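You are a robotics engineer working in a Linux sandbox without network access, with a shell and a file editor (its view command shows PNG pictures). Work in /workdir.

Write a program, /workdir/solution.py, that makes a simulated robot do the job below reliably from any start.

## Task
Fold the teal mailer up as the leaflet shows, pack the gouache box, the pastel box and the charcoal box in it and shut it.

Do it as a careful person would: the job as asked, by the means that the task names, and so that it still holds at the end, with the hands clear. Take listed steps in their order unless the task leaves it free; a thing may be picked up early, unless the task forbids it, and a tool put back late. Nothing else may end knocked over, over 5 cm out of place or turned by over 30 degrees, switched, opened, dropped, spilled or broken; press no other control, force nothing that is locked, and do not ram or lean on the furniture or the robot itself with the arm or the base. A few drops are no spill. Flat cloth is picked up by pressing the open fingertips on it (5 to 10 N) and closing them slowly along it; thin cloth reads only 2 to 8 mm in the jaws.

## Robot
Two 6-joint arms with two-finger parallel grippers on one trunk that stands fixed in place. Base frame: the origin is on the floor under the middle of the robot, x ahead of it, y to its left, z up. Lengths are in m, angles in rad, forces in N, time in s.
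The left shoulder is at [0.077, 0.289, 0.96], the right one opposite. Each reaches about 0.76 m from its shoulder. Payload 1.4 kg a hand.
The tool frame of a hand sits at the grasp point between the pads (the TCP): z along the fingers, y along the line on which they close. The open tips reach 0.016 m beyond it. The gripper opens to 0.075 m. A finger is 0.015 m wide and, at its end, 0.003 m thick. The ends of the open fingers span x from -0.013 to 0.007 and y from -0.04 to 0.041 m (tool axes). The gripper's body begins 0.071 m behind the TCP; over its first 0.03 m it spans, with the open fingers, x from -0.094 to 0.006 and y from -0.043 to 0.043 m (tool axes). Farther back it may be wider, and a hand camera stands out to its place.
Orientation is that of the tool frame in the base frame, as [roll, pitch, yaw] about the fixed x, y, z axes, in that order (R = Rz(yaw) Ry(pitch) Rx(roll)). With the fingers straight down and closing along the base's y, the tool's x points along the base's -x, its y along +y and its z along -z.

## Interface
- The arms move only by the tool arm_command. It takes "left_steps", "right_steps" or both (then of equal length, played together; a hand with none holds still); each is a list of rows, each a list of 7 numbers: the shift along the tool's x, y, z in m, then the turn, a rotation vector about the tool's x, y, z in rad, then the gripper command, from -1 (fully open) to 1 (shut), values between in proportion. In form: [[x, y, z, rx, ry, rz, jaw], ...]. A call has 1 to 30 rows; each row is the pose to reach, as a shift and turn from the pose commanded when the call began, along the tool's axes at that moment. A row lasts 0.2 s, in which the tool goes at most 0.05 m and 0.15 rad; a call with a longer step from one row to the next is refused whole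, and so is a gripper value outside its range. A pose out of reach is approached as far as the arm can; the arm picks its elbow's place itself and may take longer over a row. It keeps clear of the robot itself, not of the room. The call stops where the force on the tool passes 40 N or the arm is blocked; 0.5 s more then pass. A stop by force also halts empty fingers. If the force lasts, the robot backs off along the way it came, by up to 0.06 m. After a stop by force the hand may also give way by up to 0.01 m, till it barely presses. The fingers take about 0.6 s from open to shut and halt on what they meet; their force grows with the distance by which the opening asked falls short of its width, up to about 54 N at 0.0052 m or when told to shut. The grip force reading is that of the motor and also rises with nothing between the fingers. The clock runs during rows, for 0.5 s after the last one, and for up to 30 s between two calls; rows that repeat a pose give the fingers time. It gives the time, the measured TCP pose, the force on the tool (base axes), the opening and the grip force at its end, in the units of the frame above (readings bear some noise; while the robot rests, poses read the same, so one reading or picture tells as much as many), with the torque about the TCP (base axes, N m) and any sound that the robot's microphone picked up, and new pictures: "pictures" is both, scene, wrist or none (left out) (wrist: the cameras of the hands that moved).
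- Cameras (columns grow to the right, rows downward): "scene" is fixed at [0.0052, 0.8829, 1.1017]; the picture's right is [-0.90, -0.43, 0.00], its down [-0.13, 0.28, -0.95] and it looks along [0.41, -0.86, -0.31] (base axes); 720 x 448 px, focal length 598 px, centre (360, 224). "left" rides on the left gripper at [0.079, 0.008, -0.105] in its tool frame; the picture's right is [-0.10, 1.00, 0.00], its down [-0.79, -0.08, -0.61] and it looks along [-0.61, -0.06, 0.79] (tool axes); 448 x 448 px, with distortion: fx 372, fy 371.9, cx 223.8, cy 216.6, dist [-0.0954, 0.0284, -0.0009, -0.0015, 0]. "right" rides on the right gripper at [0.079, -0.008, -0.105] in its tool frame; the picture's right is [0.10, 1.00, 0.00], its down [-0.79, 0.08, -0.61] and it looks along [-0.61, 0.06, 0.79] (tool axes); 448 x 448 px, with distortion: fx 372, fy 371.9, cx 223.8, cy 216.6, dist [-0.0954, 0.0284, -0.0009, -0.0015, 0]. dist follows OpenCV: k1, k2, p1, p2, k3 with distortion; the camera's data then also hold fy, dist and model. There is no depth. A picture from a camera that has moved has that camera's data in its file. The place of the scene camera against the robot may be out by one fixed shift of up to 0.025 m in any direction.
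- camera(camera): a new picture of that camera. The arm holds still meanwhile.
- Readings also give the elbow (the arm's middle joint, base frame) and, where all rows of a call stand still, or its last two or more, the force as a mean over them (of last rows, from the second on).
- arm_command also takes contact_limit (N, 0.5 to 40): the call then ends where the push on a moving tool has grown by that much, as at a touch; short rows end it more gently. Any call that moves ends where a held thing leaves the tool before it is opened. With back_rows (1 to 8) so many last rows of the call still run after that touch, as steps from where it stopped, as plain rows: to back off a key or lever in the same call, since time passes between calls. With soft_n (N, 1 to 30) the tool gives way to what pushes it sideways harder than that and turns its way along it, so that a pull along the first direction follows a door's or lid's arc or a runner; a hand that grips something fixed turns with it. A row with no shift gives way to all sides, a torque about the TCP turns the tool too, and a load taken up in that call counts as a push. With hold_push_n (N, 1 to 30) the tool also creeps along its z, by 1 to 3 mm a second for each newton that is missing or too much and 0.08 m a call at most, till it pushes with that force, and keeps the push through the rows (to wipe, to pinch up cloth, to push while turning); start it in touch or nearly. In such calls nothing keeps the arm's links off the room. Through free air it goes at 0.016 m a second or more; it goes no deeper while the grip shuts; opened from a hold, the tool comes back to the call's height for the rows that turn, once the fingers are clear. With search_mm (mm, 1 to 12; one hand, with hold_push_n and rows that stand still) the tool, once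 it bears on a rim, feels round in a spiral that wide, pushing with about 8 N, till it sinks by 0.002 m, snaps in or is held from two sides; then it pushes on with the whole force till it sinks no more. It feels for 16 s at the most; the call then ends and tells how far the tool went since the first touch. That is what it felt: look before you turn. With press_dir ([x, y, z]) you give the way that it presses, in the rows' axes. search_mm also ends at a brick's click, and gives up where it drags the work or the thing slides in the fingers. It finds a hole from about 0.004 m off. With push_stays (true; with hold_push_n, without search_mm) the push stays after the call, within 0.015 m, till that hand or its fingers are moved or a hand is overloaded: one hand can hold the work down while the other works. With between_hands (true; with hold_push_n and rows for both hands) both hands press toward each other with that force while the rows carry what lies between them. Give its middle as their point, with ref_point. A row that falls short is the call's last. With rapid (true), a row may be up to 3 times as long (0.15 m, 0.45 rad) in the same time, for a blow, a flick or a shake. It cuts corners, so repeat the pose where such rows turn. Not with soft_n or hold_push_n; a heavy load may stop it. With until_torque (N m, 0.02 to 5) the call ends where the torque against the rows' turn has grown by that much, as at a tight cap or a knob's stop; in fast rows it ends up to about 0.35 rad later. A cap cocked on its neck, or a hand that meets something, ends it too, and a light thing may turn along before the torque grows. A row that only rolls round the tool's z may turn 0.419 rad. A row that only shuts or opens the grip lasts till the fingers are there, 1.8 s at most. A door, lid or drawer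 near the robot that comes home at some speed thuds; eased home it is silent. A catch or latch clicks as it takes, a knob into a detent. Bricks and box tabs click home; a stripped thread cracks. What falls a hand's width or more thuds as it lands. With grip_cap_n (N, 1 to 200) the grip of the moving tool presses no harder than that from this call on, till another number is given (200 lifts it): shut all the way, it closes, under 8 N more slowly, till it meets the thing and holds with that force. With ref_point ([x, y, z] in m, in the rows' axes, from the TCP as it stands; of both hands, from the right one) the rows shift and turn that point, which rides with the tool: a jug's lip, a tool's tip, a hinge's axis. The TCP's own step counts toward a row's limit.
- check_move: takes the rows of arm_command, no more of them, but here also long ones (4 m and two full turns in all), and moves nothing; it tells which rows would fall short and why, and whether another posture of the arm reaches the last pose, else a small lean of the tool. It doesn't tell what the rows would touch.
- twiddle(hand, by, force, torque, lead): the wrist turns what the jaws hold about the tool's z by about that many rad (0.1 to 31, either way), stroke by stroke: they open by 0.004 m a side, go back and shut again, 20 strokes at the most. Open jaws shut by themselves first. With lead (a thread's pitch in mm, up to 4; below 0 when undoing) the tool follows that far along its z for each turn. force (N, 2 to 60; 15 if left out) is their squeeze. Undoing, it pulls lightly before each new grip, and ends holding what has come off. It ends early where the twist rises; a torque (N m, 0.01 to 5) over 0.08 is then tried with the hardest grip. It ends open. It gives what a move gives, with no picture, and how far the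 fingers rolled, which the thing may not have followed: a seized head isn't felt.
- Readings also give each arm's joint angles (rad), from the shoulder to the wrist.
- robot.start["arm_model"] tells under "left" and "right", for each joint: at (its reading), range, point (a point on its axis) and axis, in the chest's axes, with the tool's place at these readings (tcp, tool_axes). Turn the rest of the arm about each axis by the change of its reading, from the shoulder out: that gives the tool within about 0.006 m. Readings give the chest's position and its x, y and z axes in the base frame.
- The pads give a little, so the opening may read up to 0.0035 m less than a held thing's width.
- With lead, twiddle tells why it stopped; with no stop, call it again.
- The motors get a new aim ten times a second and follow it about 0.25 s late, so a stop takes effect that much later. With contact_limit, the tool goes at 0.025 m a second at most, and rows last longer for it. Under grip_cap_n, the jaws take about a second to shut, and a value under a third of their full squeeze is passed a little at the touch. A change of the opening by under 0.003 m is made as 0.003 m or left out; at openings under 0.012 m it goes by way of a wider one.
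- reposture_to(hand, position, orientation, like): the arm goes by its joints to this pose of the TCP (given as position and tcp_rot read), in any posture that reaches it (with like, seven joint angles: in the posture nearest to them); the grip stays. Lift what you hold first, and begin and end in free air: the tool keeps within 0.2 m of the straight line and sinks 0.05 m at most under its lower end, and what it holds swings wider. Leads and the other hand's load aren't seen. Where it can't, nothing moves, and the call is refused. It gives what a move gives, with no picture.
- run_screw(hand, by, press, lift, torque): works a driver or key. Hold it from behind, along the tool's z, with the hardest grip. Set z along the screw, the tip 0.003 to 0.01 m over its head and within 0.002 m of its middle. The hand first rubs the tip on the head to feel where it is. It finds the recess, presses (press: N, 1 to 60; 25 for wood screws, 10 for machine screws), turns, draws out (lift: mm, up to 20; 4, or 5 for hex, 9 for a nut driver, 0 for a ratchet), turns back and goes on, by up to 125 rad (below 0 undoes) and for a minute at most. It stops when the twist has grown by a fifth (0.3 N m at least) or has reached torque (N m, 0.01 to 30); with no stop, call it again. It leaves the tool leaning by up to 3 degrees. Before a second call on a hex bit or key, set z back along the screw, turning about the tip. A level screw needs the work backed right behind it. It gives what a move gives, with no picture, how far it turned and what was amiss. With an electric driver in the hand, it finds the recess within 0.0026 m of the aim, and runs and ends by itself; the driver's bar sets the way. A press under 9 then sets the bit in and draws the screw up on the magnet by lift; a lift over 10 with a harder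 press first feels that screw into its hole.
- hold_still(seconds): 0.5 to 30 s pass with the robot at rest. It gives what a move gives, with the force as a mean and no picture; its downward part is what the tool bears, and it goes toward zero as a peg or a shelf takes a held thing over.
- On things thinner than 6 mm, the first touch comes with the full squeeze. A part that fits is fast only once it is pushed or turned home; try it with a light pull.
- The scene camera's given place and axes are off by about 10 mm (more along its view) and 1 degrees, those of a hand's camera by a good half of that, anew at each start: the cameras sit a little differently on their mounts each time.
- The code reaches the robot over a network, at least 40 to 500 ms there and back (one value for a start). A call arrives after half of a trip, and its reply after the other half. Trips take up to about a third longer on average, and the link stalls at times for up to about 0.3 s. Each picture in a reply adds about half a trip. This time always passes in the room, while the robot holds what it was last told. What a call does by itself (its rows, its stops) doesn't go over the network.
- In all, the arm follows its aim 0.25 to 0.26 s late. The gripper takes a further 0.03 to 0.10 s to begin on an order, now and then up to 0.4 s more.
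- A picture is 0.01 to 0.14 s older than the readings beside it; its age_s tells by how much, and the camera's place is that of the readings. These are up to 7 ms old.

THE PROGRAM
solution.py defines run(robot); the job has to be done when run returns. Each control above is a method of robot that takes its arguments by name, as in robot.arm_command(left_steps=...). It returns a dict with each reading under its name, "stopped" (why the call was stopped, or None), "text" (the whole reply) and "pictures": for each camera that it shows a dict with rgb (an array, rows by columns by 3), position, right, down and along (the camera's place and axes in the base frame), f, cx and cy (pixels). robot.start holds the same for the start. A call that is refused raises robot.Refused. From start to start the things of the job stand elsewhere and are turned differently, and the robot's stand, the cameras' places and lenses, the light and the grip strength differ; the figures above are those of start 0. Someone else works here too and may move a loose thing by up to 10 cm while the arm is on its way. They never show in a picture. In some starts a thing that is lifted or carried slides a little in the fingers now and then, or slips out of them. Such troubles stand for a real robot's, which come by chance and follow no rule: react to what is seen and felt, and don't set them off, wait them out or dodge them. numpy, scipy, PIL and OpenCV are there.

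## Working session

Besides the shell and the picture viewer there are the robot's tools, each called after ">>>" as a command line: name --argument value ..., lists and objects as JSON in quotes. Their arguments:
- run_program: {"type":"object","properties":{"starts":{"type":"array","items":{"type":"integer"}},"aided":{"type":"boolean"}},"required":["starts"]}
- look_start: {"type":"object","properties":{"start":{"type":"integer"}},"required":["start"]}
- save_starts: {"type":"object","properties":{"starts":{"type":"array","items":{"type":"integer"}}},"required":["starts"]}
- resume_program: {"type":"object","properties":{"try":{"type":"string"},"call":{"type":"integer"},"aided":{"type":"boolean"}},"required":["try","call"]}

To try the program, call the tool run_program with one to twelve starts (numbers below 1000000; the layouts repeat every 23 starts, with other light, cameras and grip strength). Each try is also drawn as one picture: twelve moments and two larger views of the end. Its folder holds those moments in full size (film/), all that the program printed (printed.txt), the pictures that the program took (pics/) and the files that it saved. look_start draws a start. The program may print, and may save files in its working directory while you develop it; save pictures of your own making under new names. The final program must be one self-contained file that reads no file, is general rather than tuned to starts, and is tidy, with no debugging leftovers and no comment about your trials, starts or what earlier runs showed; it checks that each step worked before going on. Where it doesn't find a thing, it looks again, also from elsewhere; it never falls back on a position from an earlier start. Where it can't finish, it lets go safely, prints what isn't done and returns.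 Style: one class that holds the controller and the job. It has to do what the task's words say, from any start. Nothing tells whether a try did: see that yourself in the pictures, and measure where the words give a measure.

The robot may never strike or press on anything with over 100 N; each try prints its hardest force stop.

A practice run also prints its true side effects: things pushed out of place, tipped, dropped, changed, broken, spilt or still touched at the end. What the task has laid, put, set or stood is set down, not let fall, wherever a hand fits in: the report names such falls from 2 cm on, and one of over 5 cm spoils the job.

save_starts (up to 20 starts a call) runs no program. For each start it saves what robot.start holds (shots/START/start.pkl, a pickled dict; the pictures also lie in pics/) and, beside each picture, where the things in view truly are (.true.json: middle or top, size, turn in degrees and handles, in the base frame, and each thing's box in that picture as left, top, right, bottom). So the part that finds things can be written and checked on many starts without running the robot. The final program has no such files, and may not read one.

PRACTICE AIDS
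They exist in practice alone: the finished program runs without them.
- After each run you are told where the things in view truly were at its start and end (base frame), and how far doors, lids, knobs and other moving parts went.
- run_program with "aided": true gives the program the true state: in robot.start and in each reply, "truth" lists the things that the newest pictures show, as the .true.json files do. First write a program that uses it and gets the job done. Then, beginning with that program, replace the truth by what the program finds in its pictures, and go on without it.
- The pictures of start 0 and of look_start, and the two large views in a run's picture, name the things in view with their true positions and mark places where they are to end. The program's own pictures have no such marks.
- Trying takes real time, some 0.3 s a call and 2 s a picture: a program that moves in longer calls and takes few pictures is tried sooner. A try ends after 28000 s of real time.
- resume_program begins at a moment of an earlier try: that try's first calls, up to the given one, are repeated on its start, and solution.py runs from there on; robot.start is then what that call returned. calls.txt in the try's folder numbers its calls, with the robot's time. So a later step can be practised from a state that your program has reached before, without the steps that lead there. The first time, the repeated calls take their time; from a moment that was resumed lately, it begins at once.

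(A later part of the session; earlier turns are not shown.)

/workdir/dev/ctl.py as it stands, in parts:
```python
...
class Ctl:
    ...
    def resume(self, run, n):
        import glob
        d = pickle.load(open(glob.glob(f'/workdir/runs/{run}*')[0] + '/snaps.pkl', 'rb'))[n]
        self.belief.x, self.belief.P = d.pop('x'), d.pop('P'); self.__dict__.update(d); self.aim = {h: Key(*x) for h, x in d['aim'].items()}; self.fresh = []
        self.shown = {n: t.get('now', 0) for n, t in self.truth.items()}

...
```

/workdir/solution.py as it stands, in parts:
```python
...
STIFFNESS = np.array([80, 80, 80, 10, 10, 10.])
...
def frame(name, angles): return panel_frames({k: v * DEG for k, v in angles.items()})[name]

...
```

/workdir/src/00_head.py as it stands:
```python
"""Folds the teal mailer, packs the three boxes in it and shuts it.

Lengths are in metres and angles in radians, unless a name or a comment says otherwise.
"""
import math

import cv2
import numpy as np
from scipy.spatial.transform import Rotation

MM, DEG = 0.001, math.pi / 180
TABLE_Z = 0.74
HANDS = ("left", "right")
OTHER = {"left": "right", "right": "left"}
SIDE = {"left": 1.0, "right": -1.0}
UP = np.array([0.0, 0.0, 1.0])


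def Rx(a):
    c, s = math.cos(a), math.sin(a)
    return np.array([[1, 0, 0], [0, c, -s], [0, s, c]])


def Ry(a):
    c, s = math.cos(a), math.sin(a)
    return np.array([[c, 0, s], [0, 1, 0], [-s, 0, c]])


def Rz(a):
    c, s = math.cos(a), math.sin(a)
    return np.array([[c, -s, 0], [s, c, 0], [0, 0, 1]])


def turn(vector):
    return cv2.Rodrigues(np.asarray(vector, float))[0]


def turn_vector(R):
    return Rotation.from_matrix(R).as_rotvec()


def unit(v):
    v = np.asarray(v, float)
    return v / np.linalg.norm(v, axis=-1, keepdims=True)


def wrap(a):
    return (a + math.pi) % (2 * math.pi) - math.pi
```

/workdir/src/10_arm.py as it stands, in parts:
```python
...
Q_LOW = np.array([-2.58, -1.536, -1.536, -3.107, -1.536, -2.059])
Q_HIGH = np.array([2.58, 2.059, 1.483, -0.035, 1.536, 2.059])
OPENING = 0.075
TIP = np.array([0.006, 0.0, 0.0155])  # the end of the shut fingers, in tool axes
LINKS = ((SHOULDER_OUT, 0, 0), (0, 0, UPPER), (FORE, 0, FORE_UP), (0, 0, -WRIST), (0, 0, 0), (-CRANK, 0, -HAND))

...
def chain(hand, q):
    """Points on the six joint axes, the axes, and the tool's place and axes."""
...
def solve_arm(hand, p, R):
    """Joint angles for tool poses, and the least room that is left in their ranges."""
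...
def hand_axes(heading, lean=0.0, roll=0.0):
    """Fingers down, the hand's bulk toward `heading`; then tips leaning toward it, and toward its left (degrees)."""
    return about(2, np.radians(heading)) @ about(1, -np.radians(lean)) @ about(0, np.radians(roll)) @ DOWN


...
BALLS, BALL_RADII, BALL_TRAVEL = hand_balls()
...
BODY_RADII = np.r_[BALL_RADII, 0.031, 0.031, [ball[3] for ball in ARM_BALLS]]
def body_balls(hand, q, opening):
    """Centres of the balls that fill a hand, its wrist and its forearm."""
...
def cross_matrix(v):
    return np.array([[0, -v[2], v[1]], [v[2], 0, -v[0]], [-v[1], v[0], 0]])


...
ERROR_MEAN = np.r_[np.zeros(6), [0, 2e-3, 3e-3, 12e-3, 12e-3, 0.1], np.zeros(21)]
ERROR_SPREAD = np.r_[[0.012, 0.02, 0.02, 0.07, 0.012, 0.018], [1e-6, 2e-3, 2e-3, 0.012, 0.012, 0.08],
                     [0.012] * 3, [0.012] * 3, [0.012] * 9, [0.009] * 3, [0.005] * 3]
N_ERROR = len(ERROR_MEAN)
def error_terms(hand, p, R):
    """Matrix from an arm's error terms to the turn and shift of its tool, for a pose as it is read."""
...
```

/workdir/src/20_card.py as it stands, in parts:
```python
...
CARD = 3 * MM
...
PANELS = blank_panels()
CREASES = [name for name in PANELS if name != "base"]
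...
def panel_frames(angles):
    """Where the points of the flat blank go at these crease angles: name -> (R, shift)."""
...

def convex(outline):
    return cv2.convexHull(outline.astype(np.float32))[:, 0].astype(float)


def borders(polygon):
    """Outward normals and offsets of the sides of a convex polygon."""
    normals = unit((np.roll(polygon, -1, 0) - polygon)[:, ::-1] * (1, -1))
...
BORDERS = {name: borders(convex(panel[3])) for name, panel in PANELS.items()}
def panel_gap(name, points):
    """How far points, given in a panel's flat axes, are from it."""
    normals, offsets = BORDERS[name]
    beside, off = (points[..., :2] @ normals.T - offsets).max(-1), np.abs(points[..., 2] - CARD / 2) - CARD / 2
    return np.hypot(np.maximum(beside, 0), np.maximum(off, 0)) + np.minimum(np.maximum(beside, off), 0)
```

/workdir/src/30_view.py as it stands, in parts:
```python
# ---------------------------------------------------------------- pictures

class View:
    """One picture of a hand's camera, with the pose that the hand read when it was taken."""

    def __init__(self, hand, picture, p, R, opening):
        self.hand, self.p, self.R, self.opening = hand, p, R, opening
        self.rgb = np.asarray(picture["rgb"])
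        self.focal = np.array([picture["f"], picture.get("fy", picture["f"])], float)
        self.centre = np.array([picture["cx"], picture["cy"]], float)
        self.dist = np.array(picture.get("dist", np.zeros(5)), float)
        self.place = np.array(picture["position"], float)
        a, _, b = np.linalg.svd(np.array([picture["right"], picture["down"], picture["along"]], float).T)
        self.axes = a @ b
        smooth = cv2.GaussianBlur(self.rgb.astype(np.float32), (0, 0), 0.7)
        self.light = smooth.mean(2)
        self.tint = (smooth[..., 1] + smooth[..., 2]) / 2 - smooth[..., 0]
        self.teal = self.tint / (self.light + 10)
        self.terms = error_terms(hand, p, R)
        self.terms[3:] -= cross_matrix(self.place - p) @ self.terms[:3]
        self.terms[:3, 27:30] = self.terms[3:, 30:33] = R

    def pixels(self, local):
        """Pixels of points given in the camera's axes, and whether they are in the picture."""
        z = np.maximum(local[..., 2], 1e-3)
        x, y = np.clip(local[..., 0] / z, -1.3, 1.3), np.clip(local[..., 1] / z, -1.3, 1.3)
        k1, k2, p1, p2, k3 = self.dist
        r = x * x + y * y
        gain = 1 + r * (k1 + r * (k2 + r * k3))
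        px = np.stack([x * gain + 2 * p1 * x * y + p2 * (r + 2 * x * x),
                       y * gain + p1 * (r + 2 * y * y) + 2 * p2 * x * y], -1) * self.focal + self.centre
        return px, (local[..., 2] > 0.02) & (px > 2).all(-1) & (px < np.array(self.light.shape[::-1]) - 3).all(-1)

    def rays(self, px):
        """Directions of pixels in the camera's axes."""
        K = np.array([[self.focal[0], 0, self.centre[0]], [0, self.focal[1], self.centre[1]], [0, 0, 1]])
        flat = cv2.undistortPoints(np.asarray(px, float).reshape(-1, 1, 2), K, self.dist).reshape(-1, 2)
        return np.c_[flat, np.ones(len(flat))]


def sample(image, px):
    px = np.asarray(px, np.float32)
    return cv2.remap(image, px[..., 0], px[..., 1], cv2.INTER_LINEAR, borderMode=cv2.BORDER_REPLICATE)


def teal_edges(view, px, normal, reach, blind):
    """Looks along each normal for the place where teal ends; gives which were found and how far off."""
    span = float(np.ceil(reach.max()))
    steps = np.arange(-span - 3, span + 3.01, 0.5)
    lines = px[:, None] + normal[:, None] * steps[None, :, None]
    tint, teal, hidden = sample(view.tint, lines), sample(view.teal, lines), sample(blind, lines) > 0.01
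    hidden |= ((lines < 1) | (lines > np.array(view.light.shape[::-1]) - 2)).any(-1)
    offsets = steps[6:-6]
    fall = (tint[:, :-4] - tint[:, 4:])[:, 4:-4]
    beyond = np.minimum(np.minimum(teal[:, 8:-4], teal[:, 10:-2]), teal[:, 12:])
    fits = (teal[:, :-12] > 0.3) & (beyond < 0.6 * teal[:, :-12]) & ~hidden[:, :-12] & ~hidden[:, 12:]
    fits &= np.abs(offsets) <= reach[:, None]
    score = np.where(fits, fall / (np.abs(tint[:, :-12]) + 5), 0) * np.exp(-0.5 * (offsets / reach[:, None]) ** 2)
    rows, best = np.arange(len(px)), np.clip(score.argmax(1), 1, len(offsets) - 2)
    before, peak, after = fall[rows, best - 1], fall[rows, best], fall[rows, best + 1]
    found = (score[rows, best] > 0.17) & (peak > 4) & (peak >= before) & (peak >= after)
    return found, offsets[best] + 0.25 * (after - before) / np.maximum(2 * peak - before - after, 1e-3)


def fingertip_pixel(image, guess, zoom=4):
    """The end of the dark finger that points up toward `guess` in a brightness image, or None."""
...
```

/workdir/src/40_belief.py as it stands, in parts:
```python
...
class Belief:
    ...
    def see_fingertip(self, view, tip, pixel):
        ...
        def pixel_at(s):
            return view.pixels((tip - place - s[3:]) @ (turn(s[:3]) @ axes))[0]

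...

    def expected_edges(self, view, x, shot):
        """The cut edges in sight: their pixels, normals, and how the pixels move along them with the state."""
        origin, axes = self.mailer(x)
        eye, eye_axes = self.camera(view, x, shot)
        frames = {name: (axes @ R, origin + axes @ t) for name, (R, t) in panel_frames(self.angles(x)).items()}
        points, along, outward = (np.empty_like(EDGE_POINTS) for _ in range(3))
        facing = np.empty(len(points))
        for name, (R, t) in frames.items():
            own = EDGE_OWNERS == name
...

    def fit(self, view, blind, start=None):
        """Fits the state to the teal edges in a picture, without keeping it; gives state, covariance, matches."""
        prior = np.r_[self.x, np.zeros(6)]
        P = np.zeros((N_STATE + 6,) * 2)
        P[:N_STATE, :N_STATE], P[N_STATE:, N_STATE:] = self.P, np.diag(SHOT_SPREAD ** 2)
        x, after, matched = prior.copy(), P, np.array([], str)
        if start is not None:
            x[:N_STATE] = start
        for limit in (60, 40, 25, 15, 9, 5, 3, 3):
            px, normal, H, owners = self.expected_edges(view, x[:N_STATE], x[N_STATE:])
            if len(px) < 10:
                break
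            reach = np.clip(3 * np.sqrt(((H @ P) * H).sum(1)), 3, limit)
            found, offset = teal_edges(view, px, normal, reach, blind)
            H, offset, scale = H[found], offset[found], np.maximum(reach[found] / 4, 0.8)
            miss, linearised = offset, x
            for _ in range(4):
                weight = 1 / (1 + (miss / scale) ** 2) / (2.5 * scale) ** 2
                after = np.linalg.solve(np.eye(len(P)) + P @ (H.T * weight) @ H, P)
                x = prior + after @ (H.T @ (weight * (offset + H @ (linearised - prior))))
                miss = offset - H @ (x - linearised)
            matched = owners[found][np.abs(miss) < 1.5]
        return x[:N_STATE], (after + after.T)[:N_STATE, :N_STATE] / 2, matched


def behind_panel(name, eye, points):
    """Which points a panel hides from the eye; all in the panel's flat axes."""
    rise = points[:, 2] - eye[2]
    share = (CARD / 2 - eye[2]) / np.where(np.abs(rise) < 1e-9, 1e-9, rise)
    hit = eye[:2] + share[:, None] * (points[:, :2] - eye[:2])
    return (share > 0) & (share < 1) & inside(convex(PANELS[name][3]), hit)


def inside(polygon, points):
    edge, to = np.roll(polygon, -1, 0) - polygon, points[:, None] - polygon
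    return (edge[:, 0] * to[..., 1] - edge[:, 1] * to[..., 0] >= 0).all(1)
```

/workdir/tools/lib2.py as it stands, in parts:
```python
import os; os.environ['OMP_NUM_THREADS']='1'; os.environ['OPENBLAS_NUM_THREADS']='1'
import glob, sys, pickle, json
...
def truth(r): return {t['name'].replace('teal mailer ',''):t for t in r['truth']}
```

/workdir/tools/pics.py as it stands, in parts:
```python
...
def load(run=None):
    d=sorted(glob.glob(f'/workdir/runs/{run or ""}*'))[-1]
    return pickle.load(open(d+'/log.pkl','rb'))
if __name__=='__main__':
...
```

View /workdir/view/a.png

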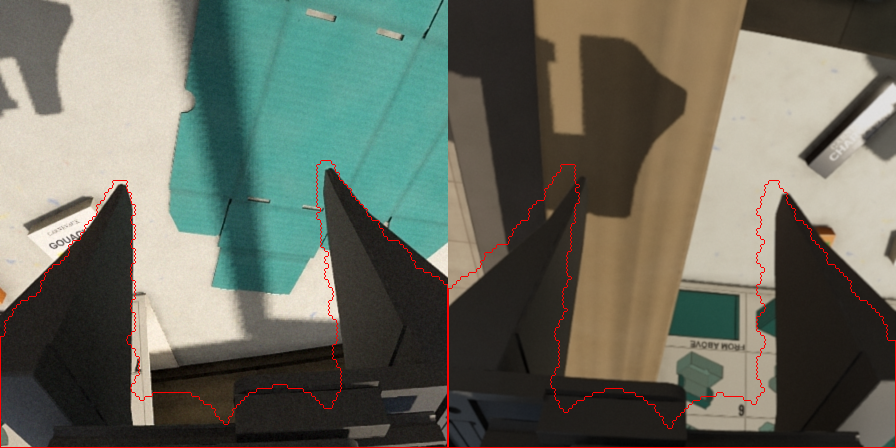

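```bash
mkdir -p /workdir/fin && cd /workdir && cp src/00_head.py src/10_arm.py src/20_card.py fin/ && python3 - <<'E'
import re
p='/workdir/fin/00_head.py'; s=open(p).read()
s=s.replace("import math\n\n","import math\nfrom collections import namedtuple\nfrom types import SimpleNamespace\n\n")
s=s.replace("UP = np.array([0.0, 0.0, 1.0])\n","UP = np.array([0.0, 0.0, 1.0])\n")
s=s.rstrip()+'''


def inside(polygon, points):
    """Which points lie in a convex polygon that runs counterclockwise."""
    edge, to = np.roll(polygon, -1, 0) - polygon, points[..., None, :] - polygon
    return (edge[:, 0] * to[..., 1] - edge[:, 1] * to[..., 0] >= 0).all(-1)


Block = namedtuple("Block", "centre axes half")


def block_gap(block, points):
    """How far points are from a block; less than zero within it."""
    d = np.abs((points - block.centre) @ block.axes) - block.half
    return np.linalg.norm(np.maximum(d, 0), axis=-1) + np.minimum(d.max(-1), 0)


'''
open(p,'w').write(s)
p='/workdir/fin/10_arm.py'; s=open(p).read()
s=s.replace("[0.009] * 3, [0.005] * 3]","[0.009] * 3, [0.008] * 3]")
s=s.replace("LINKS = (","STIFFNESS = np.array([80.0, 80, 80, 10, 10, 10])  # of the joints, N m / rad\nPLATFORM = Block(np.array([0, 0, 0.847]), np.eye(3), np.array([0.157, 1, 0.047]))\nLINKS = (")
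s=s.rstrip()+'''


def stiffness_at(hand, q, point):
    """Force per shift at a point of the hand."""
    points, axes, _, _ = chain(hand, q)
    J = np.cross(axes, point - points)
    return np.linalg.inv(J.T @ (J / STIFFNESS[:, None]))


# A key is an aim for a hand: the middle between its fingertips, its axes, its opening, whether it
# grips, and the force with which it presses.
Key = namedtuple("Key", "tip R width grip force")


def key(place, R, width=0.0, finger=0, grip=False, force=(0, 0, 0)):
    """A key from mm; with `finger` (1 or -1), `place` is meant for the tip of that finger."""
    tip = np.array(place, float) - finger * R[:, 1] * (width / 2 + 1)
    return Key(tip * MM, R, width * MM, grip, np.array(force, float))


def shifted(k, *by):
    """The key moved by so many mm, without its force."""
    return k._replace(tip=k.tip + np.array(by) * MM, force=np.zeros(3))


def pressing(k, newtons):
    return k._replace(force=-newtons * UP)


def opened(k, width):
    return k._replace(width=width * MM, grip=False)


def moved(k, origin, axes):
    return k._replace(tip=origin + axes @ k.tip, R=axes @ k.R, force=axes @ k.force)


def swung(k, about_point, degrees):
    """The key turned about a point (mm) by a rotation vector."""
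    Q, at = turn(np.array(degrees) * DEG), np.array(about_point) * MM
    return k._replace(tip=at + Q @ (k.tip - at), R=Q @ k.R)


def joints_at(hand, k):
    return solve_arm(hand, k.tip - k.R @ TIP, k.R)


'''
open(p,'w').write(s)
p='/workdir/fin/20_card.py'; s=open(p).read()
s=s.replace("\n\n\n\n\ndef convex","\n\n\ndef convex").rstrip()+'''


def behind_panel(name, eye, points):
    """Which points a panel hides from the eye; all in the panel's flat axes."""
    rise = points[:, 2] - eye[2]
    share = (CARD / 2 - eye[2]) / np.where(np.abs(rise) < 1e-9, 1e-9, rise)
    hit = eye[:2] + share[:, None] * (points[:, :2] - eye[:2])
    return (share > 0) & (share < 1) & (hit @ BORDERS[name][0].T < BORDERS[name][1]).all(1)


'''
open(p,'w').write(s)
s=open('/workdir/src/30_view.py').read()
rest=s[s.index('def sample('):]
open('/workdir/fin/30_view.py','w').write('''# ---------------------------------------------------------------- pictures

def make_view(hand, picture, p, R, opening, other_arm):
    """One picture of a hand's camera, with the pose that the hand read when it was taken."""
    rgb, place = np.asarray(picture["rgb"]), np.array(picture["position"], float)
    a, _, b = np.linalg.svd(np.array([picture["right"], picture["down"], picture["along"]], float).T)
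    smooth = cv2.GaussianBlur(rgb.astype(np.float32), (0, 0), 0.7)
    light, tint = smooth.mean(2), (smooth[..., 1] + smooth[..., 2]) / 2 - smooth[..., 0]
    terms = error_terms(hand, p, R)
    terms[3:] -= cross_matrix(place - p) @ terms[:3]
    terms[:3, 27:30] = terms[3:, 30:33] = R
    return SimpleNamespace(
        hand=hand, p=p, R=R, opening=opening, other_arm=other_arm, place=place, axes=a @ b, terms=terms,
        focal=np.array([picture["f"], picture.get("fy", picture["f"])], float),
        centre=np.array([picture["cx"], picture["cy"]], float), dist=np.array(picture.get("dist", np.zeros(5)), float),
        size=np.array(light.shape[::-1]), rgb=smooth, light=light, tint=tint, teal=tint / (light + 10))


def pixels(view, local):
    """Pixels of points given in the camera's axes, and whether they are in the picture."""
    z = np.maximum(local[..., 2], 1e-3)
    x, y = np.clip(local[..., 0] / z, -1.3, 1.3), np.clip(local[..., 1] / z, -1.3, 1.3)
    k1, k2, p1, p2, k3 = view.dist
    r = x * x + y * y
    gain = 1 + r * (k1 + r * (k2 + r * k3))
    px = np.stack([x * gain + 2 * p1 * x * y + p2 * (r + 2 * x * x),
                   y * gain + p1 * (r + 2 * y * y) + 2 * p2 * x * y], -1) * view.focal + view.centre
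    return px, (local[..., 2] > 0.02) & (px > 2).all(-1) & (px < view.size - 3).all(-1)


def rays(view, px):
    """Directions of pixels in the camera's axes."""
    K = np.array([[view.focal[0], 0, view.centre[0]], [0, view.focal[1], view.centre[1]], [0, 0, 1]])
    flat = cv2.undistortPoints(np.asarray(px, float).reshape(-1, 1, 2), K, view.dist).reshape(-1, 2)
    return unit(np.c_[flat, np.ones(len(flat))])


def behind_balls(view, centres, radii, step=3):
    """Mask of the pixels that balls, given in the camera's axes, cover."""
    grid = np.stack(np.meshgrid(*[(np.arange(n // step) + 0.5) * n / (n // step) for n in view.size]), -1)
    along = (rays(view, grid) @ centres.T).astype(np.float32)
    covered = ((along > 0) & (along ** 2 > (centres ** 2).sum(1) - radii ** 2)).any(1).reshape(grid.shape[:2])
    covered = cv2.morphologyEx(covered.astype(np.uint8), cv2.MORPH_CLOSE, np.ones((7, 7)))
    return cv2.resize(covered.astype(np.float32), tuple(map(int, view.size)))


'''+rest.replace("np.array(view.light.shape[::-1])","view.size").replace("normal, reach, blind)","normal, reach)").replace("sample(blind,","sample(view.hidden,").rstrip()+'''


def table_grid(step, height=TABLE_Z):
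    """Points all over the place where the table may be; rows run along x, columns along y."""
    x, y = np.meshgrid(np.arange(-0.05, 1.0, step), np.arange(-0.75, 0.8, step), indexing="ij")
    return np.stack([x, y, np.full_like(x, height)], -1)


def match_blank(evidence, step):
    """Best place (row, column), turn and score of the flat blank in a map that is 1 for teal, -1 for not."""
    half, best = int(0.33 / step), (None, 0.0, -1.0)
    padded = cv2.copyMakeBorder(evidence.astype(np.float32), half, half, half, half, cv2.BORDER_CONSTANT)
    for yaw in np.arange(-180, 180, 4) * DEG:
        shape = np.zeros((2 * half + 1,) * 2, np.uint8)
        for panel in PANELS.values():
            outline = (panel[3] @ Rz(yaw)[:2, :2].T)[:, ::-1] / step + half
            cv2.fillPoly(shape, [np.round(outline * 16).astype(np.int32)], 1, shift=4)
        template = 2.0 * shape - cv2.dilate(shape, np.ones((9, 9)))
        _, score, _, at = cv2.minMaxLoc(cv2.matchTemplate(padded, template.astype(np.float32), cv2.TM_CCORR))
        if score / shape.sum() > best[2]:
            best = (at[::-1], yaw, score / shape.sum())
    return best


''')
E
cat > fin/50_state.py <<'E'
# ---------------------------------------------------------------- the controller and the job

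# What is known is one Kalman state: both arms' errors, the mailer's pose and its crease angles.
ARM = {"left": slice(0, N_ERROR), "right": slice(N_ERROR, 2 * N_ERROR)}
POSE = slice(2 * N_ERROR, 2 * N_ERROR + 6)  # the mailer's x, y, lift, and its turns about x, y, z
PLACE = POSE.start + np.array([0, 1, 5])
ANGLE = {name: POSE.stop + i for i, name in enumerate(CREASES)}
N_STATE = POSE.stop + len(CREASES)
SHOT_SPREAD = np.array([0.002] * 3 + [0.0006] * 3)  # the part of a camera's error that is new in each picture
SURVEY = ((260, 200, 990, 30, 15), (260, 400, 1000, 30, 0), (260, 300, 1000, 60, 15), (360, 300, 1020, 0, 30),
          (300, 100, 1000, -20, 35), (300, 20, 990, -60, 15))  # of the left hand: place (mm), heading, lean


class MailerJob:
    def __init__(self, robot):
        self.robot, self.reply = robot, dict(robot.start)
        self.x = np.r_[ERROR_MEAN, ERROR_MEAN, np.zeros(N_STATE - POSE.start)]
        self.P = np.diag(np.r_[ERROR_SPREAD, ERROR_SPREAD, np.full(N_STATE - POSE.start, 1e-4)] ** 2)
        self.command, self.aim = {}, {}
        for hand in HANDS:
            self.settle(hand)
        self.room = {"unknown": Block(np.array([0.5, 0, 0.5]), np.eye(3), np.array([1, 1, 0.44]))}
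        self.boxes = {}
        self.clicks = 0

    # ------------------------------------------------------------ what is known

    def assume(self, index, value, spread):
        self.x[index] = value
        self.P[index, :] = self.P[:, index] = 0
        self.P[index, index] = np.square(spread)

    def assume_place(self, place, spread, yaw_spread):
        self.assume(np.arange(POSE.start + 2, POSE.start + 5), 0, 1e-4)
        self.assume(PLACE, place, [spread, spread, yaw_spread])

    def assume_angles(self, angles, spread):
        for name, degrees in angles.items():
            self.assume(ANGLE[name], degrees * DEG, spread * DEG)

    def angle(self, name):
        return self.x[ANGLE[name]] / DEG

    def angles(self, x=None):
        return {name: (self.x if x is None else x)[i] for name, i in ANGLE.items()}

    def mailer(self, x=None):
        """The mailer's origin and axes in the base frame."""
        px, py, lift, roll, pitch, yaw = (self.x if x is None else x)[POSE]
        return np.array([px, py, TABLE_Z + lift]), turn((roll, pitch, 0)) @ Rz(yaw)

    def true_pose(self, hand, p, R):
        error = error_terms(hand, p, R) @ self.x[ARM[hand]]
        return p + error[3:], turn(error[:3]) @ R

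    def pose_to_read(self, hand, p, R):
        """The pose that a hand reads when it truly is at p, R."""
        read_p, read_R = p, R
        for _ in range(3):
            error = error_terms(hand, read_p, read_R) @ self.x[ARM[hand]]
            read_p, read_R = p - error[3:], turn(-error[:3]) @ R
        return read_p, read_R

    def camera(self, view, x=None, shot=0.0):
        error = view.terms @ (self.x if x is None else x)[ARM[view.hand]] + shot
        return view.place + error[3:], turn(error[:3]) @ view.axes

E
cat > fin/52_move.py <<'E'
    # ------------------------------------------------------------ moving the hands

    def call(self, control, **arguments):
        reply = getattr(self.robot, control)(**arguments)
        self.reply.update(reply)
        self.clicks += str(reply.get("heard", "")).count("click")
        return reply

    def wait(self, seconds):
        self.call("hold_still", seconds=seconds)

    def read(self, hand):
        R = Rotation.from_euler("xyz", self.reply[hand + "_tcp_rot"]).as_matrix()
        return np.array(self.reply[hand + "_position"]), R

    def width(self, hand):
        return self.reply[hand + "_gripper_width"]

    def where(self, hand):
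        """The key at which a hand truly is."""
        p, R = self.true_pose(hand, *self.read(hand))
        return Key(p + R @ TIP, R, self.width(hand), hand in self.aim and self.aim[hand].grip, np.zeros(3))

    def settle(self, hand):
        """Takes the place where a hand has come to rest as its aim."""
        self.command[hand], self.aim[hand] = self.read(hand), self.where(hand)

    def order(self, hand, k):
        """The pose to command for a key: the soft joints are sent on by what the key's force bends them."""
        p, R = self.pose_to_read(hand, k.tip - k.R @ TIP, k.R)
        q, room = solve_arm(hand, p, R)
        if k.force.any():
            points, axes, _, _ = chain(hand, q)
            p, R = chain(hand, q + np.cross(axes, p + R @ TIP - points) @ k.force / STIFFNESS)[2:]
            room = min(room, solve_arm(hand, p, R)[1])
        if room < 0:
            raise RuntimeError(f"the {hand} hand cannot reach its aim")
        return p, R

    def orders(self, hand, keys):
        """Keys with their poses, led in from the pose now commanded in steps that the robot accepts."""
        rows, (p0, R0) = [], self.command[hand]
        for k in keys:
            p1, R1 = self.order(hand, k)
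            spin = turn_vector(R0.T @ R1)
            count = 1 + int(max(np.linalg.norm(p1 - p0) / 0.047, np.linalg.norm(spin) / 0.143))
            rows += [(k, p0 + (p1 - p0) * t, R0 @ turn(spin * t)) for t in np.arange(1, count + 1) / count]
            p0, R0 = p1, R1
        return rows

    def play(self, hand, keys, **options):
        """Takes a hand through keys, one a row, and raises an error if it is stopped."""
        rows, restarts = self.orders(hand, keys), 0
        while rows:
            p0, R0 = self.command[hand]
            steps = {hand + "_steps": []}
            for k, p, R in rows[:30]:
                spin, jaw = turn_vector(R0.T @ R), 1.0 if k.grip else 1 - 2 * max(k.width, 1.1 * MM) / OPENING
                if np.linalg.norm(spin) > 1.6:
                    break
                steps[hand + "_steps"].append([*map(float, R0.T @ (p - p0)), *map(float, spin), max(float(jaw), -1.0)])
            count = len(steps[hand + "_steps"])
            reply = self.call("arm_command", **steps, **options)
            self.aim[hand], self.command[hand] = rows[count - 1][0], rows[count - 1][1:]
            stopped = reply["stopped"] or ""
            if "held thing left" in stopped and restarts < 9:
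                # The robot takes card that slides along a finger for a thing that is lost.
                row, restarts = int(stopped.split("row ")[1].split()[0]), restarts + 1
                self.command = {h: self.read(h) for h in HANDS}
                if self.aim[OTHER[hand]].force.any():
                    self.play(OTHER[hand], [self.aim[OTHER[hand]]])
                rows = self.orders(hand, [k for k, _, _ in rows[row - 1:]])
            elif stopped or any("reach" in name for name in reply):
                for h in HANDS if stopped else (hand,):
                    self.settle(h)
                raise RuntimeError(f"the {hand} hand was stopped: {stopped or 'out of reach'}")
            else:
                rows = rows[count:]

    def move(self, hand, *keys, speed=0.12, spin=0.55, hold=0, exact=False, **options):
        """Goes straight from key to key; with `exact`, it then makes up for what friction has left over."""
        a, rows = self.aim[hand], []
        for b in keys:
            twist = turn_vector(a.R.T @ b.R)
            seconds = max(np.linalg.norm(b.tip - a.tip) / speed, np.linalg.norm(twist) / spin,
                          np.linalg.norm(b.force - a.force) / 25, 0.01)
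            count = math.ceil(5 * seconds)
            for t in np.arange(1, count + 1) / count:
                width = b.width if a.grip else a.width + (b.width - a.width) * t
                rows.append(Key(a.tip + (b.tip - a.tip) * t, a.R @ turn(twist * t), width, b.grip,
                                a.force + (b.force - a.force) * t))
            a = b
        self.play(hand, rows + rows[-1:] * hold, **options)
        miss = a.tip - self.where(hand).tip
        if exact and 2 * MM < np.linalg.norm(miss) < 10 * MM:
            self.move(hand, a._replace(tip=a.tip + miss), speed=0.05)

    def trace(self, hand, keys, speed=0.06):
        """Goes through keys against a load, adding the force that makes up for each step's lag."""
        extra = np.zeros(3)
        for k in keys:
            self.move(hand, k._replace(force=k.force + extra), speed=speed)
            lag = k.tip - self.where(hand).tip
            extra = np.clip(extra + 0.7 * stiffness_at(hand, joints_at(hand, k)[0], k.tip) @ lag, -12, 12)

    def clearance(self, hand, q, opening, load=None):
        """How much room an arm, and a load that it holds (balls in tool axes), has at these postures."""
        balls, radii = body_balls(hand, q, opening), BODY_RADII
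        gap = (block_gap(PLATFORM, balls) - radii)[..., :-3].min(-1) - 0.01
        if load is not None:
            p, R = chain(hand, q)[2:]
            balls = np.concatenate([balls, p[..., None, :] + load[:, :3] @ np.swapaxes(R, -1, -2)], -2)
            radii = np.r_[radii, load[:, 3]]
        gaps = balls[..., 2] - TABLE_Z - 0.02
        origin, axes = self.mailer()
        for name, (R, t) in panel_frames(self.angles()).items():
            gaps = np.minimum(gaps, panel_gap(name, ((balls - origin) @ axes - t) @ R))
        for block in (*self.room.values(), *self.boxes.values()):
            gaps = np.minimum(gaps, block_gap(block, balls))
        other = self.arm_balls(OTHER[hand])[12:]
        apart = (balls ** 2).sum(-1)[..., None] + (other ** 2).sum(-1) - 2 * balls @ other.T
        gaps = np.minimum(gaps, (np.sqrt(np.maximum(apart, 0)) - BODY_RADII[12:]).min(-1) - 0.015)
        return np.minimum(gap, (gaps - radii).min(-1))

    def arm_balls(self, hand):
        k = self.where(hand)
        return body_balls(hand, joints_at(hand, k)[0], k.width)

    def route(self, hand, start, goal, opening, load):
        """Postures between which an arm goes straight, by its joints, through free air."""
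        weight, ends = np.array([0.4, 0.4, 0.35, 0.25, 0.2, 0.1]), np.array([start, goal])
        tight = self.clearance(hand, ends, opening, load) - 0.003

        def apart(a, b):
            return np.linalg.norm((a - b) * weight, axis=-1)

        def free(a, b):
            path = np.linspace(a, b, 2 + int(apart(a, b) / 0.015))
            needed = np.minimum((tight + 0.15 * apart(path[:, None], ends)).min(1), 0.025)
            return (self.clearance(hand, path, opening, load) >= needed).all()

        way, trees, random = [start, goal], ([[start]], [[goal]]), np.random.default_rng(1)
        for n in range(0 if free(start, goal) else 900):
            tree, other = trees[n % 2], trees[1 - n % 2]
            q = tree[random.integers(len(tree))][-1]
            q = q + random.normal(size=6) * 0.05 / weight + (other[0][0] - q) * random.uniform(0, 0.4)
            q = np.clip(q, Q_LOW + 0.15, Q_HIGH - 0.15)
            near, far = (min(branches, key=lambda branch: apart(branch[-1], q)) for branches in (tree, other))
            if free(near[-1], q):
                tree.append(near + [q])
                if free(far[-1], q):
                    way = (tree[-1] + far[::-1])[::1 - 2 * (n % 2)]
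                    break
            if n == 899:
                raise RuntimeError(f"the {hand} hand finds no free way")
        short, i = [start], 0
        while i < len(way) - 1:
            i = next(j for j in range(len(way) - 1, i, -1) if j == i + 1 or free(way[i], way[j]))
            short.append(way[i])
        return short

    def travel(self, hand, goal, load=None):
        """Takes a hand to a key by a free way."""
        now = self.aim[hand]
        way = self.route(hand, joints_at(hand, now)[0], joints_at(hand, goal)[0], max(goal.width, now.width), load)
        rows = []
        for a, b in zip(way, way[1:]):
            p, R = chain(hand, np.linspace(a, b, 21))[2:]
            spins = turn_vector(np.swapaxes(R[:-1], 1, 2) @ R[1:])
            count = 1 + int(20 * max(np.linalg.norm(np.diff(p, axis=0), axis=1).max() / 0.035,
                                     np.linalg.norm(spins, axis=1).max() / 0.125))
            places = zip(*chain(hand, np.linspace(a, b, count + 1)[1:])[2:])
            rows += [goal._replace(tip=p + R @ TIP, R=R) for p, R in places]
        self.play(hand, rows)

    def park(self, hand):
        self.travel(hand, key((250, 300 * SIDE[hand], 990), hand_axes(0, 10), self.aim[hand].width / MM))

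E
cat > fin/54_see.py <<'E'
    # ------------------------------------------------------------ looking

    def snap(self, hand):
        picture = self.call("camera", camera=hand)["pictures"][hand]
        view = make_view(hand, picture, *self.read(hand), self.width(hand), self.arm_balls(OTHER[hand]))
        self.mask_arms(view)
        return view

    def mask_arms(self, view):
        """Marks the pixels that the hand itself and the other arm cover."""
        eye, eye_axes = self.camera(view)
        p, R = self.true_pose(view.hand, view.p, view.R)
        own = p + (BALLS + BALL_TRAVEL * view.opening)[:-7] @ R.T
        doubt = 2 * math.sqrt(self.P.diagonal()[ARM[view.hand]][-2])
        radii = np.r_[BALL_RADII[:-7] + np.clip(doubt, 0.002, 0.005), BODY_RADII + 0.008]
        view.hidden = behind_balls(view, (np.r_[own, view.other_arm] - eye) @ eye_axes, radii)
        view.hidden[int(0.84 * view.size[1]):] = 1

    def rectify(self, view, image, points):
        """What an image of a view shows at a grid of points, and where it shows them at all."""
        eye, eye_axes = self.camera(view)
        px, seen = pixels(view, (points - eye) @ eye_axes)
        return sample(image, px), seen & (sample(view.hidden, px) < 0.01)

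    def find_blank(self, views):
        """Searches the whole table for the flat blank."""
        step = 5 * MM
        grid, votes, count = table_grid(step), 0.0, 0.0
        for view in views:
            teal, seen = self.rectify(view, view.teal, grid)
            votes, count = votes + seen * np.clip((teal - 0.3) * 10, -1, 1), count + seen
        at, yaw, score = match_blank(votes / np.maximum(count, 1), step)
        return np.array([*grid[at][:2], yaw]), score

    def see_fingertip(self, view, tip, pixel):
        """Learns the camera's seat from the pixel at which it shows a point that is fixed to the tool."""
        seat = slice(ARM[view.hand].start + 27, ARM[view.hand].stop)
        place, axes = view.R.T @ (view.place - view.p), view.R.T @ view.axes

        def pixel_at(s):
            return pixels(view, (tip - place - s[3:]) @ (turn(s[:3]) @ axes))[0]

        now = pixel_at(self.x[seat])
        H = np.zeros((2, N_STATE))
        H[:, seat] = np.array([pixel_at(self.x[seat] + 1e-5 * e) - now for e in np.eye(6)]).T / 1e-5
        gain = self.P @ H.T @ np.linalg.inv(H @ self.P @ H.T + np.eye(2) * 0.6 ** 2)
        self.x = self.x + gain @ (pixel - now)
        self.P = self.P - gain @ H @ self.P

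    def see_fingertips(self, views):
        """Finds both open fingertips in the mean of a camera's pictures, where all else is blurred."""
        view, image = views[-1], np.mean([view.light for view in views], 0)
        for side in (-1, 1):
            tip = TIP + (0, side * 0.039, 0)
            pixel = fingertip_pixel(image, pixels(view, (view.p + view.R @ tip - view.place) @ view.axes)[0])
            if pixel is not None:
                self.see_fingertip(view, tip, pixel)

E
python3 - <<'E'
s=open('/workdir/src/40_belief.py').read()
t=s[s.index('    def expected_edges'):s.index('def behind_panel')].rstrip()+'\n\n'
t=t.replace('view.pixels(','pixels(view, ').replace('view, blind, start','view, start').replace('reach, blind)','reach)')
open('/workdir/fin/55_fit.py','w').write(t)
E
cat > fin/56_survey.py <<'E'
    def survey(self):
        """Pictures of the whole table from high above it."""
        views = []
        for hand in HANDS:
            self.move(hand, opened(shifted(self.aim[hand], 0, 0, max(0, 990 - self.aim[hand].tip[2] / MM)), 75))
        for hand in HANDS:
            self.park(OTHER[hand])
            for x, y, z, heading, lean in SURVEY:
                self.travel(hand, key((x, y * SIDE[hand], z), hand_axes(heading * SIDE[hand], lean), 75))
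                views.append(self.snap(hand))
        return views

    def calibration_poses(self, hand, count):
        """Varied poses from which a hand sees the blank."""
        centre, random, keys = self.mailer()[0], np.random.default_rng(1), []
        for _ in range(20000):
            tip = centre + random.uniform((-0.16, -0.17, 0.04), (0.08, 0.17, 0.17))
            R = hand_axes(*random.uniform((-97, -23, -29), (97, 29, 29)))
            eye, sight = tip + R @ (0.073, 0, -0.12), R @ (-0.61, 0, 0.79)
            if sight[2] > -0.55 or eye[0] < 0.24 or eye[2] < 0.88 or tip[0] < 0.25:
                continue
            k = key(tip / MM, R, 75)
            q, room = joints_at(hand, k)
            aimed = np.linalg.norm(eye + sight * (centre[2] - eye[2]) / sight[2] - centre) < 0.1
            if aimed and room > 0.2 and self.clearance(hand, q, k.width) > 0.015:
                keys.append((q[5], k))
            if len(keys) == count:
                break
        return [k for _, k in sorted(keys, key=lambda pair: pair[0])]

    def calibrate(self, views):
        """Learns both arms' errors from many pictures of the flat blank, and gives back all pictures."""
        views = list(views)
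        for hand in HANDS:
            self.see_fingertips([view for view in views if view.hand == hand])
        for view in views:
            self.mask_arms(view)
        for hand in HANDS[::-1]:
            self.park(OTHER[hand])
            for k in self.calibration_poses(hand, 9):
                self.travel(hand, k)
                views.append(self.snap(hand))
                self.x, self.P, _ = self.fit(views[-1])
        return views

E
cat > dev/devtail.py <<'E'

# ======================================================== development only
import pickle, traceback, sys, glob, time
np.set_printoptions(precision=3, suppress=True, linewidth=200)
class Dev(MailerJob):
    def __init__(self, robot):
        self.calls, self.truth, self.fresh, self.log, self.t0 = 0, {}, [], [], time.time()
        self.out = open('log.txt', 'w')
        super().__init__(robot); self.note(robot.start); self.first = dict(self.truth)
    def say(self, *a): print(*a, file=self.out, flush=True)
    def note(self, r):
        self.fresh = [t['name'].replace('teal mailer ', '') for t in r.get('truth', [])]
        self.truth.update(zip(self.fresh, r.get('truth', [])))
        if r.get('heard'): self.say('   heard', r['heard'], self.calls)
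        if r.get('stopped'): self.say('   stop', self.calls, r['stopped'][:100])
    def call(self, control, **kw):
        r = super().call(control, **kw); self.calls += 1; self.note(r); return r
    def snap(self, hand):
        v = super().snap(hand)
        self.log.append(dict(call=self.calls, hand=hand, picture=self.reply['pictures'][hand], p=v.p, R=v.R, opening=v.opening, other=v.other_arm, truth=dict(self.truth), fresh=self.fresh, x=self.x.copy(), P=self.P.astype(np.float32), tag=getattr(self, 'tag', '')))
        return v
    def save(self):
        pickle.dump(dict(views=self.log, x=self.x, P=self.P, truth=self.truth), open('log.pkl', 'wb'))
def run(robot):
    c = Dev(robot)
    try: exp(c)
    except Exception: c.say(traceback.format_exc()[-1200:]); print('EXC')
    c.say('calls', c.calls, 'robot time', c.reply['time'], 'real', round(time.time() - c.t0)); c.save()
E
cat > dev/f1.py <<'E'
def exp(c):
    views = c.survey(); place, score = c.find_blank(views); t = c.truth['teal mailer']
    c.say('blank', place[:2], place[2] / DEG, score, t['centre'], t['yaw'])
    c.assume_place(place, .02, .08); l = c.truth['leaflet']
    c.room = {'leaflet': Block(np.array(l['centre']), Rz(l['yaw'] * DEG), np.array(l['size']) / 2 + .02)}
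    c.calibrate(views); c.say('cal', c.x[PLACE][:2] - t['centre'][:2], c.x[PLACE][2] / DEG - t['yaw'])
    c.say({n: (t.get('centre'), t.get('yaw'), t.get('size')) for n, t in c.truth.items() if 'now' not in t})
E
cat > mk2 <<'E'
#!/bin/bash
# ./mk2 dev/fN.py : final sources + dev tail + experiment
cd /workdir; cat fin/[0-8]*.py dev/devtail.py "$@" > solution.py; python3 -m py_compile solution.py
E
chmod +x mk2; ./mk2 dev/f1.py; python3 -m pyflakes solution.py 2>/dev/null | head
```

```text
(no output)
```

>>> run_program --starts '[0,5]' --aided true

```text
start 0: the program ran to its end; ended at 32 s after 28 calls; force stops 0; side effects: none; picture: runs/055_start0/film.png
truly, at the start (base frame, m): teal mailer middle [0.401, 0.204, 0.742], turned -21.0 degrees; gouache box middle [0.476, -0.061, 0.748], turned 106.0 degrees; teal mailer inside top [0.403, 0.208, 0.743], turned -21.0 degrees; pastel box middle [0.519, -0.226, 0.748], turned -174.0 degrees; charcoal box middle [0.324, -0.243, 0.748], turned 154.0 degrees; teal mailer front wall middle [0.368, 0.118, 0.742], turned to -0.0 degrees (shut 90.0, open 0.0); teal mailer left front ear middle [0.255, 0.163, 0.742], turned to -0.0 degrees (shut 90.0, open 0.0); teal mailer left outer wall middle [0.278, 0.252, 0.742], turned to -0.1 degrees (shut 90.0, open 0.0); teal mailer left wall top middle [0.244, 0.265, 0.742], turned to -0.0 degrees (shut 90.0, open 0.0); teal mailer right front ear middle [0.482, 0.075, 0.742], turned to -0.0 degrees (shut 90.0, open 0.0); teal mailer left inner wall middle [0.21, 0.278, 0.741], turned to -0.0 degrees (shut 90.0, open 0.0); teal mailer back wall middle [0.435, 0.29, 0.742], turned to -0.1 degrees (shut 90.0, open 0.0); teal mailer right outer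 wall middle [0.524, 0.156, 0.742], turned to -0.0 degrees (shut 90.0, open 0.0); teal mailer left back ear middle [0.321, 0.333, 0.742], turned to -0.0 degrees (shut 90.0, open 0.0); teal mailer right wall top middle [0.559, 0.143, 0.742], turned to -0.0 degrees (shut 90.0, open 0.0); teal mailer right back ear middle [0.547, 0.245, 0.742], turned to -0.0 degrees (shut 90.0, open 0.0)
truly, at the end (base frame, m): teal mailer middle [0.401, 0.204, 0.742], turned -21.0 degrees; gouache box middle [0.476, -0.061, 0.748], turned 106.0 degrees; teal mailer inside top [0.403, 0.208, 0.743], turned -21.0 degrees; pastel box middle [0.519, -0.226, 0.748], turned -174.0 degrees; charcoal box middle [0.324, -0.243, 0.748], turned 154.0 degrees; teal mailer left wall top middle [0.244, 0.265, 0.742], turned to -0.0 degrees (shut 90.0, open 0.0); teal mailer left inner wall middle [0.21, 0.278, 0.741], turned to -0.0 degrees (shut 90.0, open 0.0); teal mailer left outer wall middle [0.278, 0.252, 0.742], turned to -0.1 degrees (shut 90.0, open 0.0); teal mailer left back ear middle [0.321, 0.333, 0.742], turned to -0.0 degrees (shut 90.0, open 0.0); teal mailer left front ear middle [0.255, 0.163, 0.742], turned to -0.0 degrees (shut 90.0, open 0.0); teal mailer front wall middle [0.368, 0.118, 0.742], turned to -0.0 degrees (shut 90.0, open 0.0); teal mailer left lid wing middle [0.363, 0.416, 0.742], turned to 0.0 degrees (shut 90.0, open 0.0); teal mailer back wall middle [0.435, 0.29, 0.742], turned to -0.1 degrees (shut 90.0, open 0.0); teal mailer right front ear middle [0.482, 0.075, 0.742], turned to -0.0 degrees (shut 90.0, open 0.0); teal mailer lid middle [0.467, 0.375, 0.742], turned to -0.0 degrees (shut 90.0, open 0.0); teal mailer right outer wall middle [0.524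, 0.156, 0.742], turned to -0.0 degrees (shut 90.0, open 0.0)
truly, parts that move: teal mailer front wall turns from 90 (shut) to 0 (open) degrees: -0 at the start, -0 to -0 on the way, -0 at the end; teal mailer left front ear turns from 90 (shut) to 0 (open) degrees: -0 at the start, -0 to -0 on the way, -0 at the end; teal mailer left outer wall turns from 90 (shut) to 0 (open) degrees: -0.1 at the start, -0.1 to -0.1 on the way, -0.1 at the end; teal mailer left wall top turns from 90 (shut) to 0 (open) degrees: -0 at the start, -0 to -0 on the way, -0 at the end; teal mailer right front ear turns from 90 (shut) to 0 (open) degrees: -0 at the start, -0 to -0 on the way, -0 at the end; teal mailer left inner wall turns from 90 (shut) to 0 (open) degrees: -0 at the start, -0 to -0 on the way, -0 at the end; teal mailer back wall turns from 90 (shut) to 0 (open) degrees: -0.1 at the start, -0.1 to -0.1 on the way, -0.1 at the end; teal mailer right outer wall turns from 90 (shut) to 0 (open) degrees: -0 at the start, -0 to -0 on the way, -0 at the end
EXC

start 5: the program ran to its end; ended at 35 s after 28 calls; force stops 0; side effects: none; picture: runs/055_start5/film.png
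truly, at the start (base frame, m): teal mailer middle [0.29, 0.204, 0.742], turned -60.0 degrees; gouache box middle [0.594, 0.059, 0.748], turned 150.0 degrees; teal mailer inside top [0.294, 0.206, 0.743], turned -60.0 degrees; pastel box middle [0.639, -0.252, 0.748], turned -135.0 degrees; charcoal box middle [0.624, -0.135, 0.748], turned 69.0 degrees; teal mailer back wall middle [0.37, 0.25, 0.742], turned to 0.0 degrees (shut 90.0, open 0.0); teal mailer right back ear middle [0.43, 0.144, 0.742], turned to -0.0 degrees (shut 90.0, open 0.0); teal mailer right outer wall middle [0.356, 0.09, 0.742], turned to 0.0 degrees (shut 90.0, open 0.0); teal mailer front wall middle [0.21, 0.158, 0.742], turned to -0.0 degrees (shut 90.0, open 0.0); teal mailer left back ear middle [0.309, 0.355, 0.742], turned to -0.0 degrees (shut 90.0, open 0.0); teal mailer lid middle [0.449, 0.296, 0.742], turned to -0.0 degrees (shut 90.0, open 0.0); teal mailer left outer wall middle [0.224, 0.319, 0.742], turned to 0.0 degrees (shut 90.0, open 0.0); teal mailer right wall top middle [0.374, 0.058, 0.742], turned to -0.0 degrees (shut 90.0, open 0.0); teal mailer right front ear middle [0.272, 0.054, 0.742], turned to -0.0 degrees (shut 90.0, open 0.0); teal mailer right lid wing middle [0.505, 0.199, 0.742], turned to -0.0 degrees (shut 90.0, open 0.0); teal mailer left wall top middle [0.206, 0.35, 0.742], turned to -0.0 degrees (shut 90.0, open 0.0)
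truly, at the end (base frame, m): teal mailer middle [0.29, 0.204, 0.742], turned -60.0 degrees; gouache box middle [0.594, 0.059, 0.748], turned 150.0 degrees; teal mailer inside top [0.294, 0.206, 0.743], turned -60.0 degrees; pastel box middle [0.639, -0.252, 0.748], turned -135.0 degrees; charcoal box middle [0.624, -0.135, 0.748], turned 69.0 degrees; teal mailer left outer wall middle [0.224, 0.319, 0.742], turned to 0.0 degrees (shut 90.0, open 0.0); teal mailer left wall top middle [0.206, 0.35, 0.742], turned to -0.0 degrees (shut 90.0, open 0.0); teal mailer left back ear middle [0.309, 0.355, 0.742], turned to -0.0 degrees (shut 90.0, open 0.0); teal mailer right front ear middle [0.272, 0.054, 0.742], turned to -0.0 degrees (shut 90.0, open 0.0); teal mailer left inner wall middle [0.188, 0.382, 0.742], turned to -0.0 degrees (shut 90.0, open 0.0); teal mailer left front ear middle [0.151, 0.264, 0.742], turned to -0.0 degrees (shut 90.0, open 0.0); teal mailer right inner wall middle [0.392, 0.026, 0.742], turned to -0.0 degrees (shut 90.0, open 0.0); teal mailer right wall top middle [0.374, 0.058, 0.742], turned to -0.0 degrees (shut 90.0, open 0.0); teal mailer back wall middle [0.37, 0.25, 0.742], turned to 0.0 degrees (shut 90.0, open 0.0); teal mailer right outer wall middle [0.356, 0.09, 0.742], turned to 0.0 degrees (shut 90.0, open 0.0); teal mailer front wall middle [0.21, 0.158, 0.742], turned to -0.0 degrees (shut 90.0, open 0.0)
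truly, parts that move: teal mailer back wall turns from 90 (shut) to 0 (open) degrees: 0 at the start, 0 to 0 on the way, 0 at the end; teal mailer right back ear turns from 90 (shut) to 0 (open) degrees: -0 at the start, -0 to -0 on the way, -0 at the end; teal mailer right outer wall turns from 90 (shut) to 0 (open) degrees: 0 at the start, 0 to 0 on the way, 0 at the end; teal mailer front wall turns from 90 (shut) to 0 (open) degrees: -0 at the start, -0 to -0 on the way, -0 at the end; teal mailer left back ear turns from 90 (shut) to 0 (open) degrees: -0 at the start, -0 to -0 on the way, -0 at the end; teal mailer lid turns from 90 (shut) to 0 (open) degrees: -0 at the start, -0 to -0 on the way, -0 at the end; teal mailer left outer wall turns from 90 (shut) to 0 (open) degrees: 0 at the start, 0 to 0 on the way, 0 at the end; teal mailer right wall top turns from 90 (shut) to 0 (open) degrees: -0 at the start, -0 to -0 on the way, -0 at the end
EXC
```

```bash
cd /workdir; cat runs/055_start0/log.txt runs/055_start5/log.txt; cat > tools/lib3.py <<'E'
import os; os.environ['OMP_NUM_THREADS']='1'; os.environ['OPENBLAS_NUM_THREADS']='1'
import glob, sys, pickle, json, time
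for f in sorted(glob.glob('/workdir/fin/[0-8]*.py')): pass
exec(compile(''.join(open(f).read() for f in sorted(glob.glob('/workdir/fin/[0-8]*.py'))),'fin','exec'))
np.set_printoptions(precision=3, suppress=True, linewidth=190)
def load(run): return pickle.load(open(sorted(glob.glob(f'/workdir/runs/{run}'))[-1]+'/log.pkl','rb'))
def job(x=None,P=None):
    s=pickle.load(open('/workdir/shots/0/start.pkl','rb')); c=MailerJob(SimpleNamespace(start=s))
    if x is not None: c.x,c.P=x.copy(),P.astype(float)
    return c
def view(c,d):
    v=make_view(d['hand'],d['picture'],d['p'],d['R'],d['opening'],d['other']); c.mask_arms(v); return v
def sheet(ims,cols,scale=1.,labels=None,out='/workdir/view/a.png'):
    ims=[cv2.resize(np.asarray(i).clip(0,255).astype(np.uint8),None,fx=scale,fy=scale,interpolation=cv2.INTER_AREA if scale<1 else cv2.INTER_CUBIC) for i in ims]
    for i,l in zip(ims,labels or ()): cv2.putText(i,str(l),(3,14),0,.5,(255,0,0),2)
    ims+=[ims[0]*0]*(-len(ims)%cols)
    cv2.imwrite(out,np.vstack([np.hstack(ims[i:i+cols]) for i in range(0,len(ims),cols)])[...,::-1])
E
python3 - <<'E'
import sys; sys.path.insert(0,'tools'); from lib3 import *
ims=[]
for r in ('055_start0','055_start5'):
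    L=load(r); print(L['truth'].keys()); ims+=[d['picture']['rgb'][::-1,::-1] for d in L['views']]
sheet(ims,6,.55)
E
```

```text
blank [0.39 0.2 ] -24.0 1.0353262973050459 [0.401, 0.204, 0.742] -21.0
Traceback (most recent call last):
  File "solution.py", line 874, in run
    try: exp(c)
         ~~~^^^
  File "solution.py", line 880, in exp
    c.assume_place(place, .02, .08); l = c.truth['leaflet']
                                         ~~~~~~~^^^^^^^^^^^
KeyError: 'leaflet'

calls 28 robot time 31.5 real 17
blank [0.28  0.205] -59.99999999999999 0.879016117784028 [0.29, 0.204, 0.742] -60.0
Traceback (most recent call last):
  File "solution.py", line 874, in run
    try: exp(c)
         ~~~^^^
  File "solution.py", line 880, in exp
    c.assume_place(place, .02, .08); l = c.truth['leaflet']
                                         ~~~~~~~^^^^^^^^^^^
KeyError: 'leaflet'

calls 28 robot time 34.7 real 17
dict_keys(['teal mailer', 'gouache box', 'inside', 'pastel box', 'charcoal box', 'front wall', 'left front ear', 'left outer wall', 'left wall top', 'right front ear', 'left inner wall', 'back wall', 'right outer wall', 'left back ear', 'right wall top', 'right back ear', 'left lid wing', 'lid', 'violet segment', 'green segment', 'tuck flap', 'right inner wall'])
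dict_keys(['teal mailer', 'gouache box', 'inside', 'pastel box', 'charcoal box', 'back wall', 'right back ear', 'right outer wall', 'front wall', 'left back ear', 'lid', 'left outer wall', 'right wall top', 'right front ear', 'right lid wing', 'left wall top', 'left front ear', 'left inner wall', 'left lid wing', 'orange triangle', 'tuck flap', 'right inner wall'])
```

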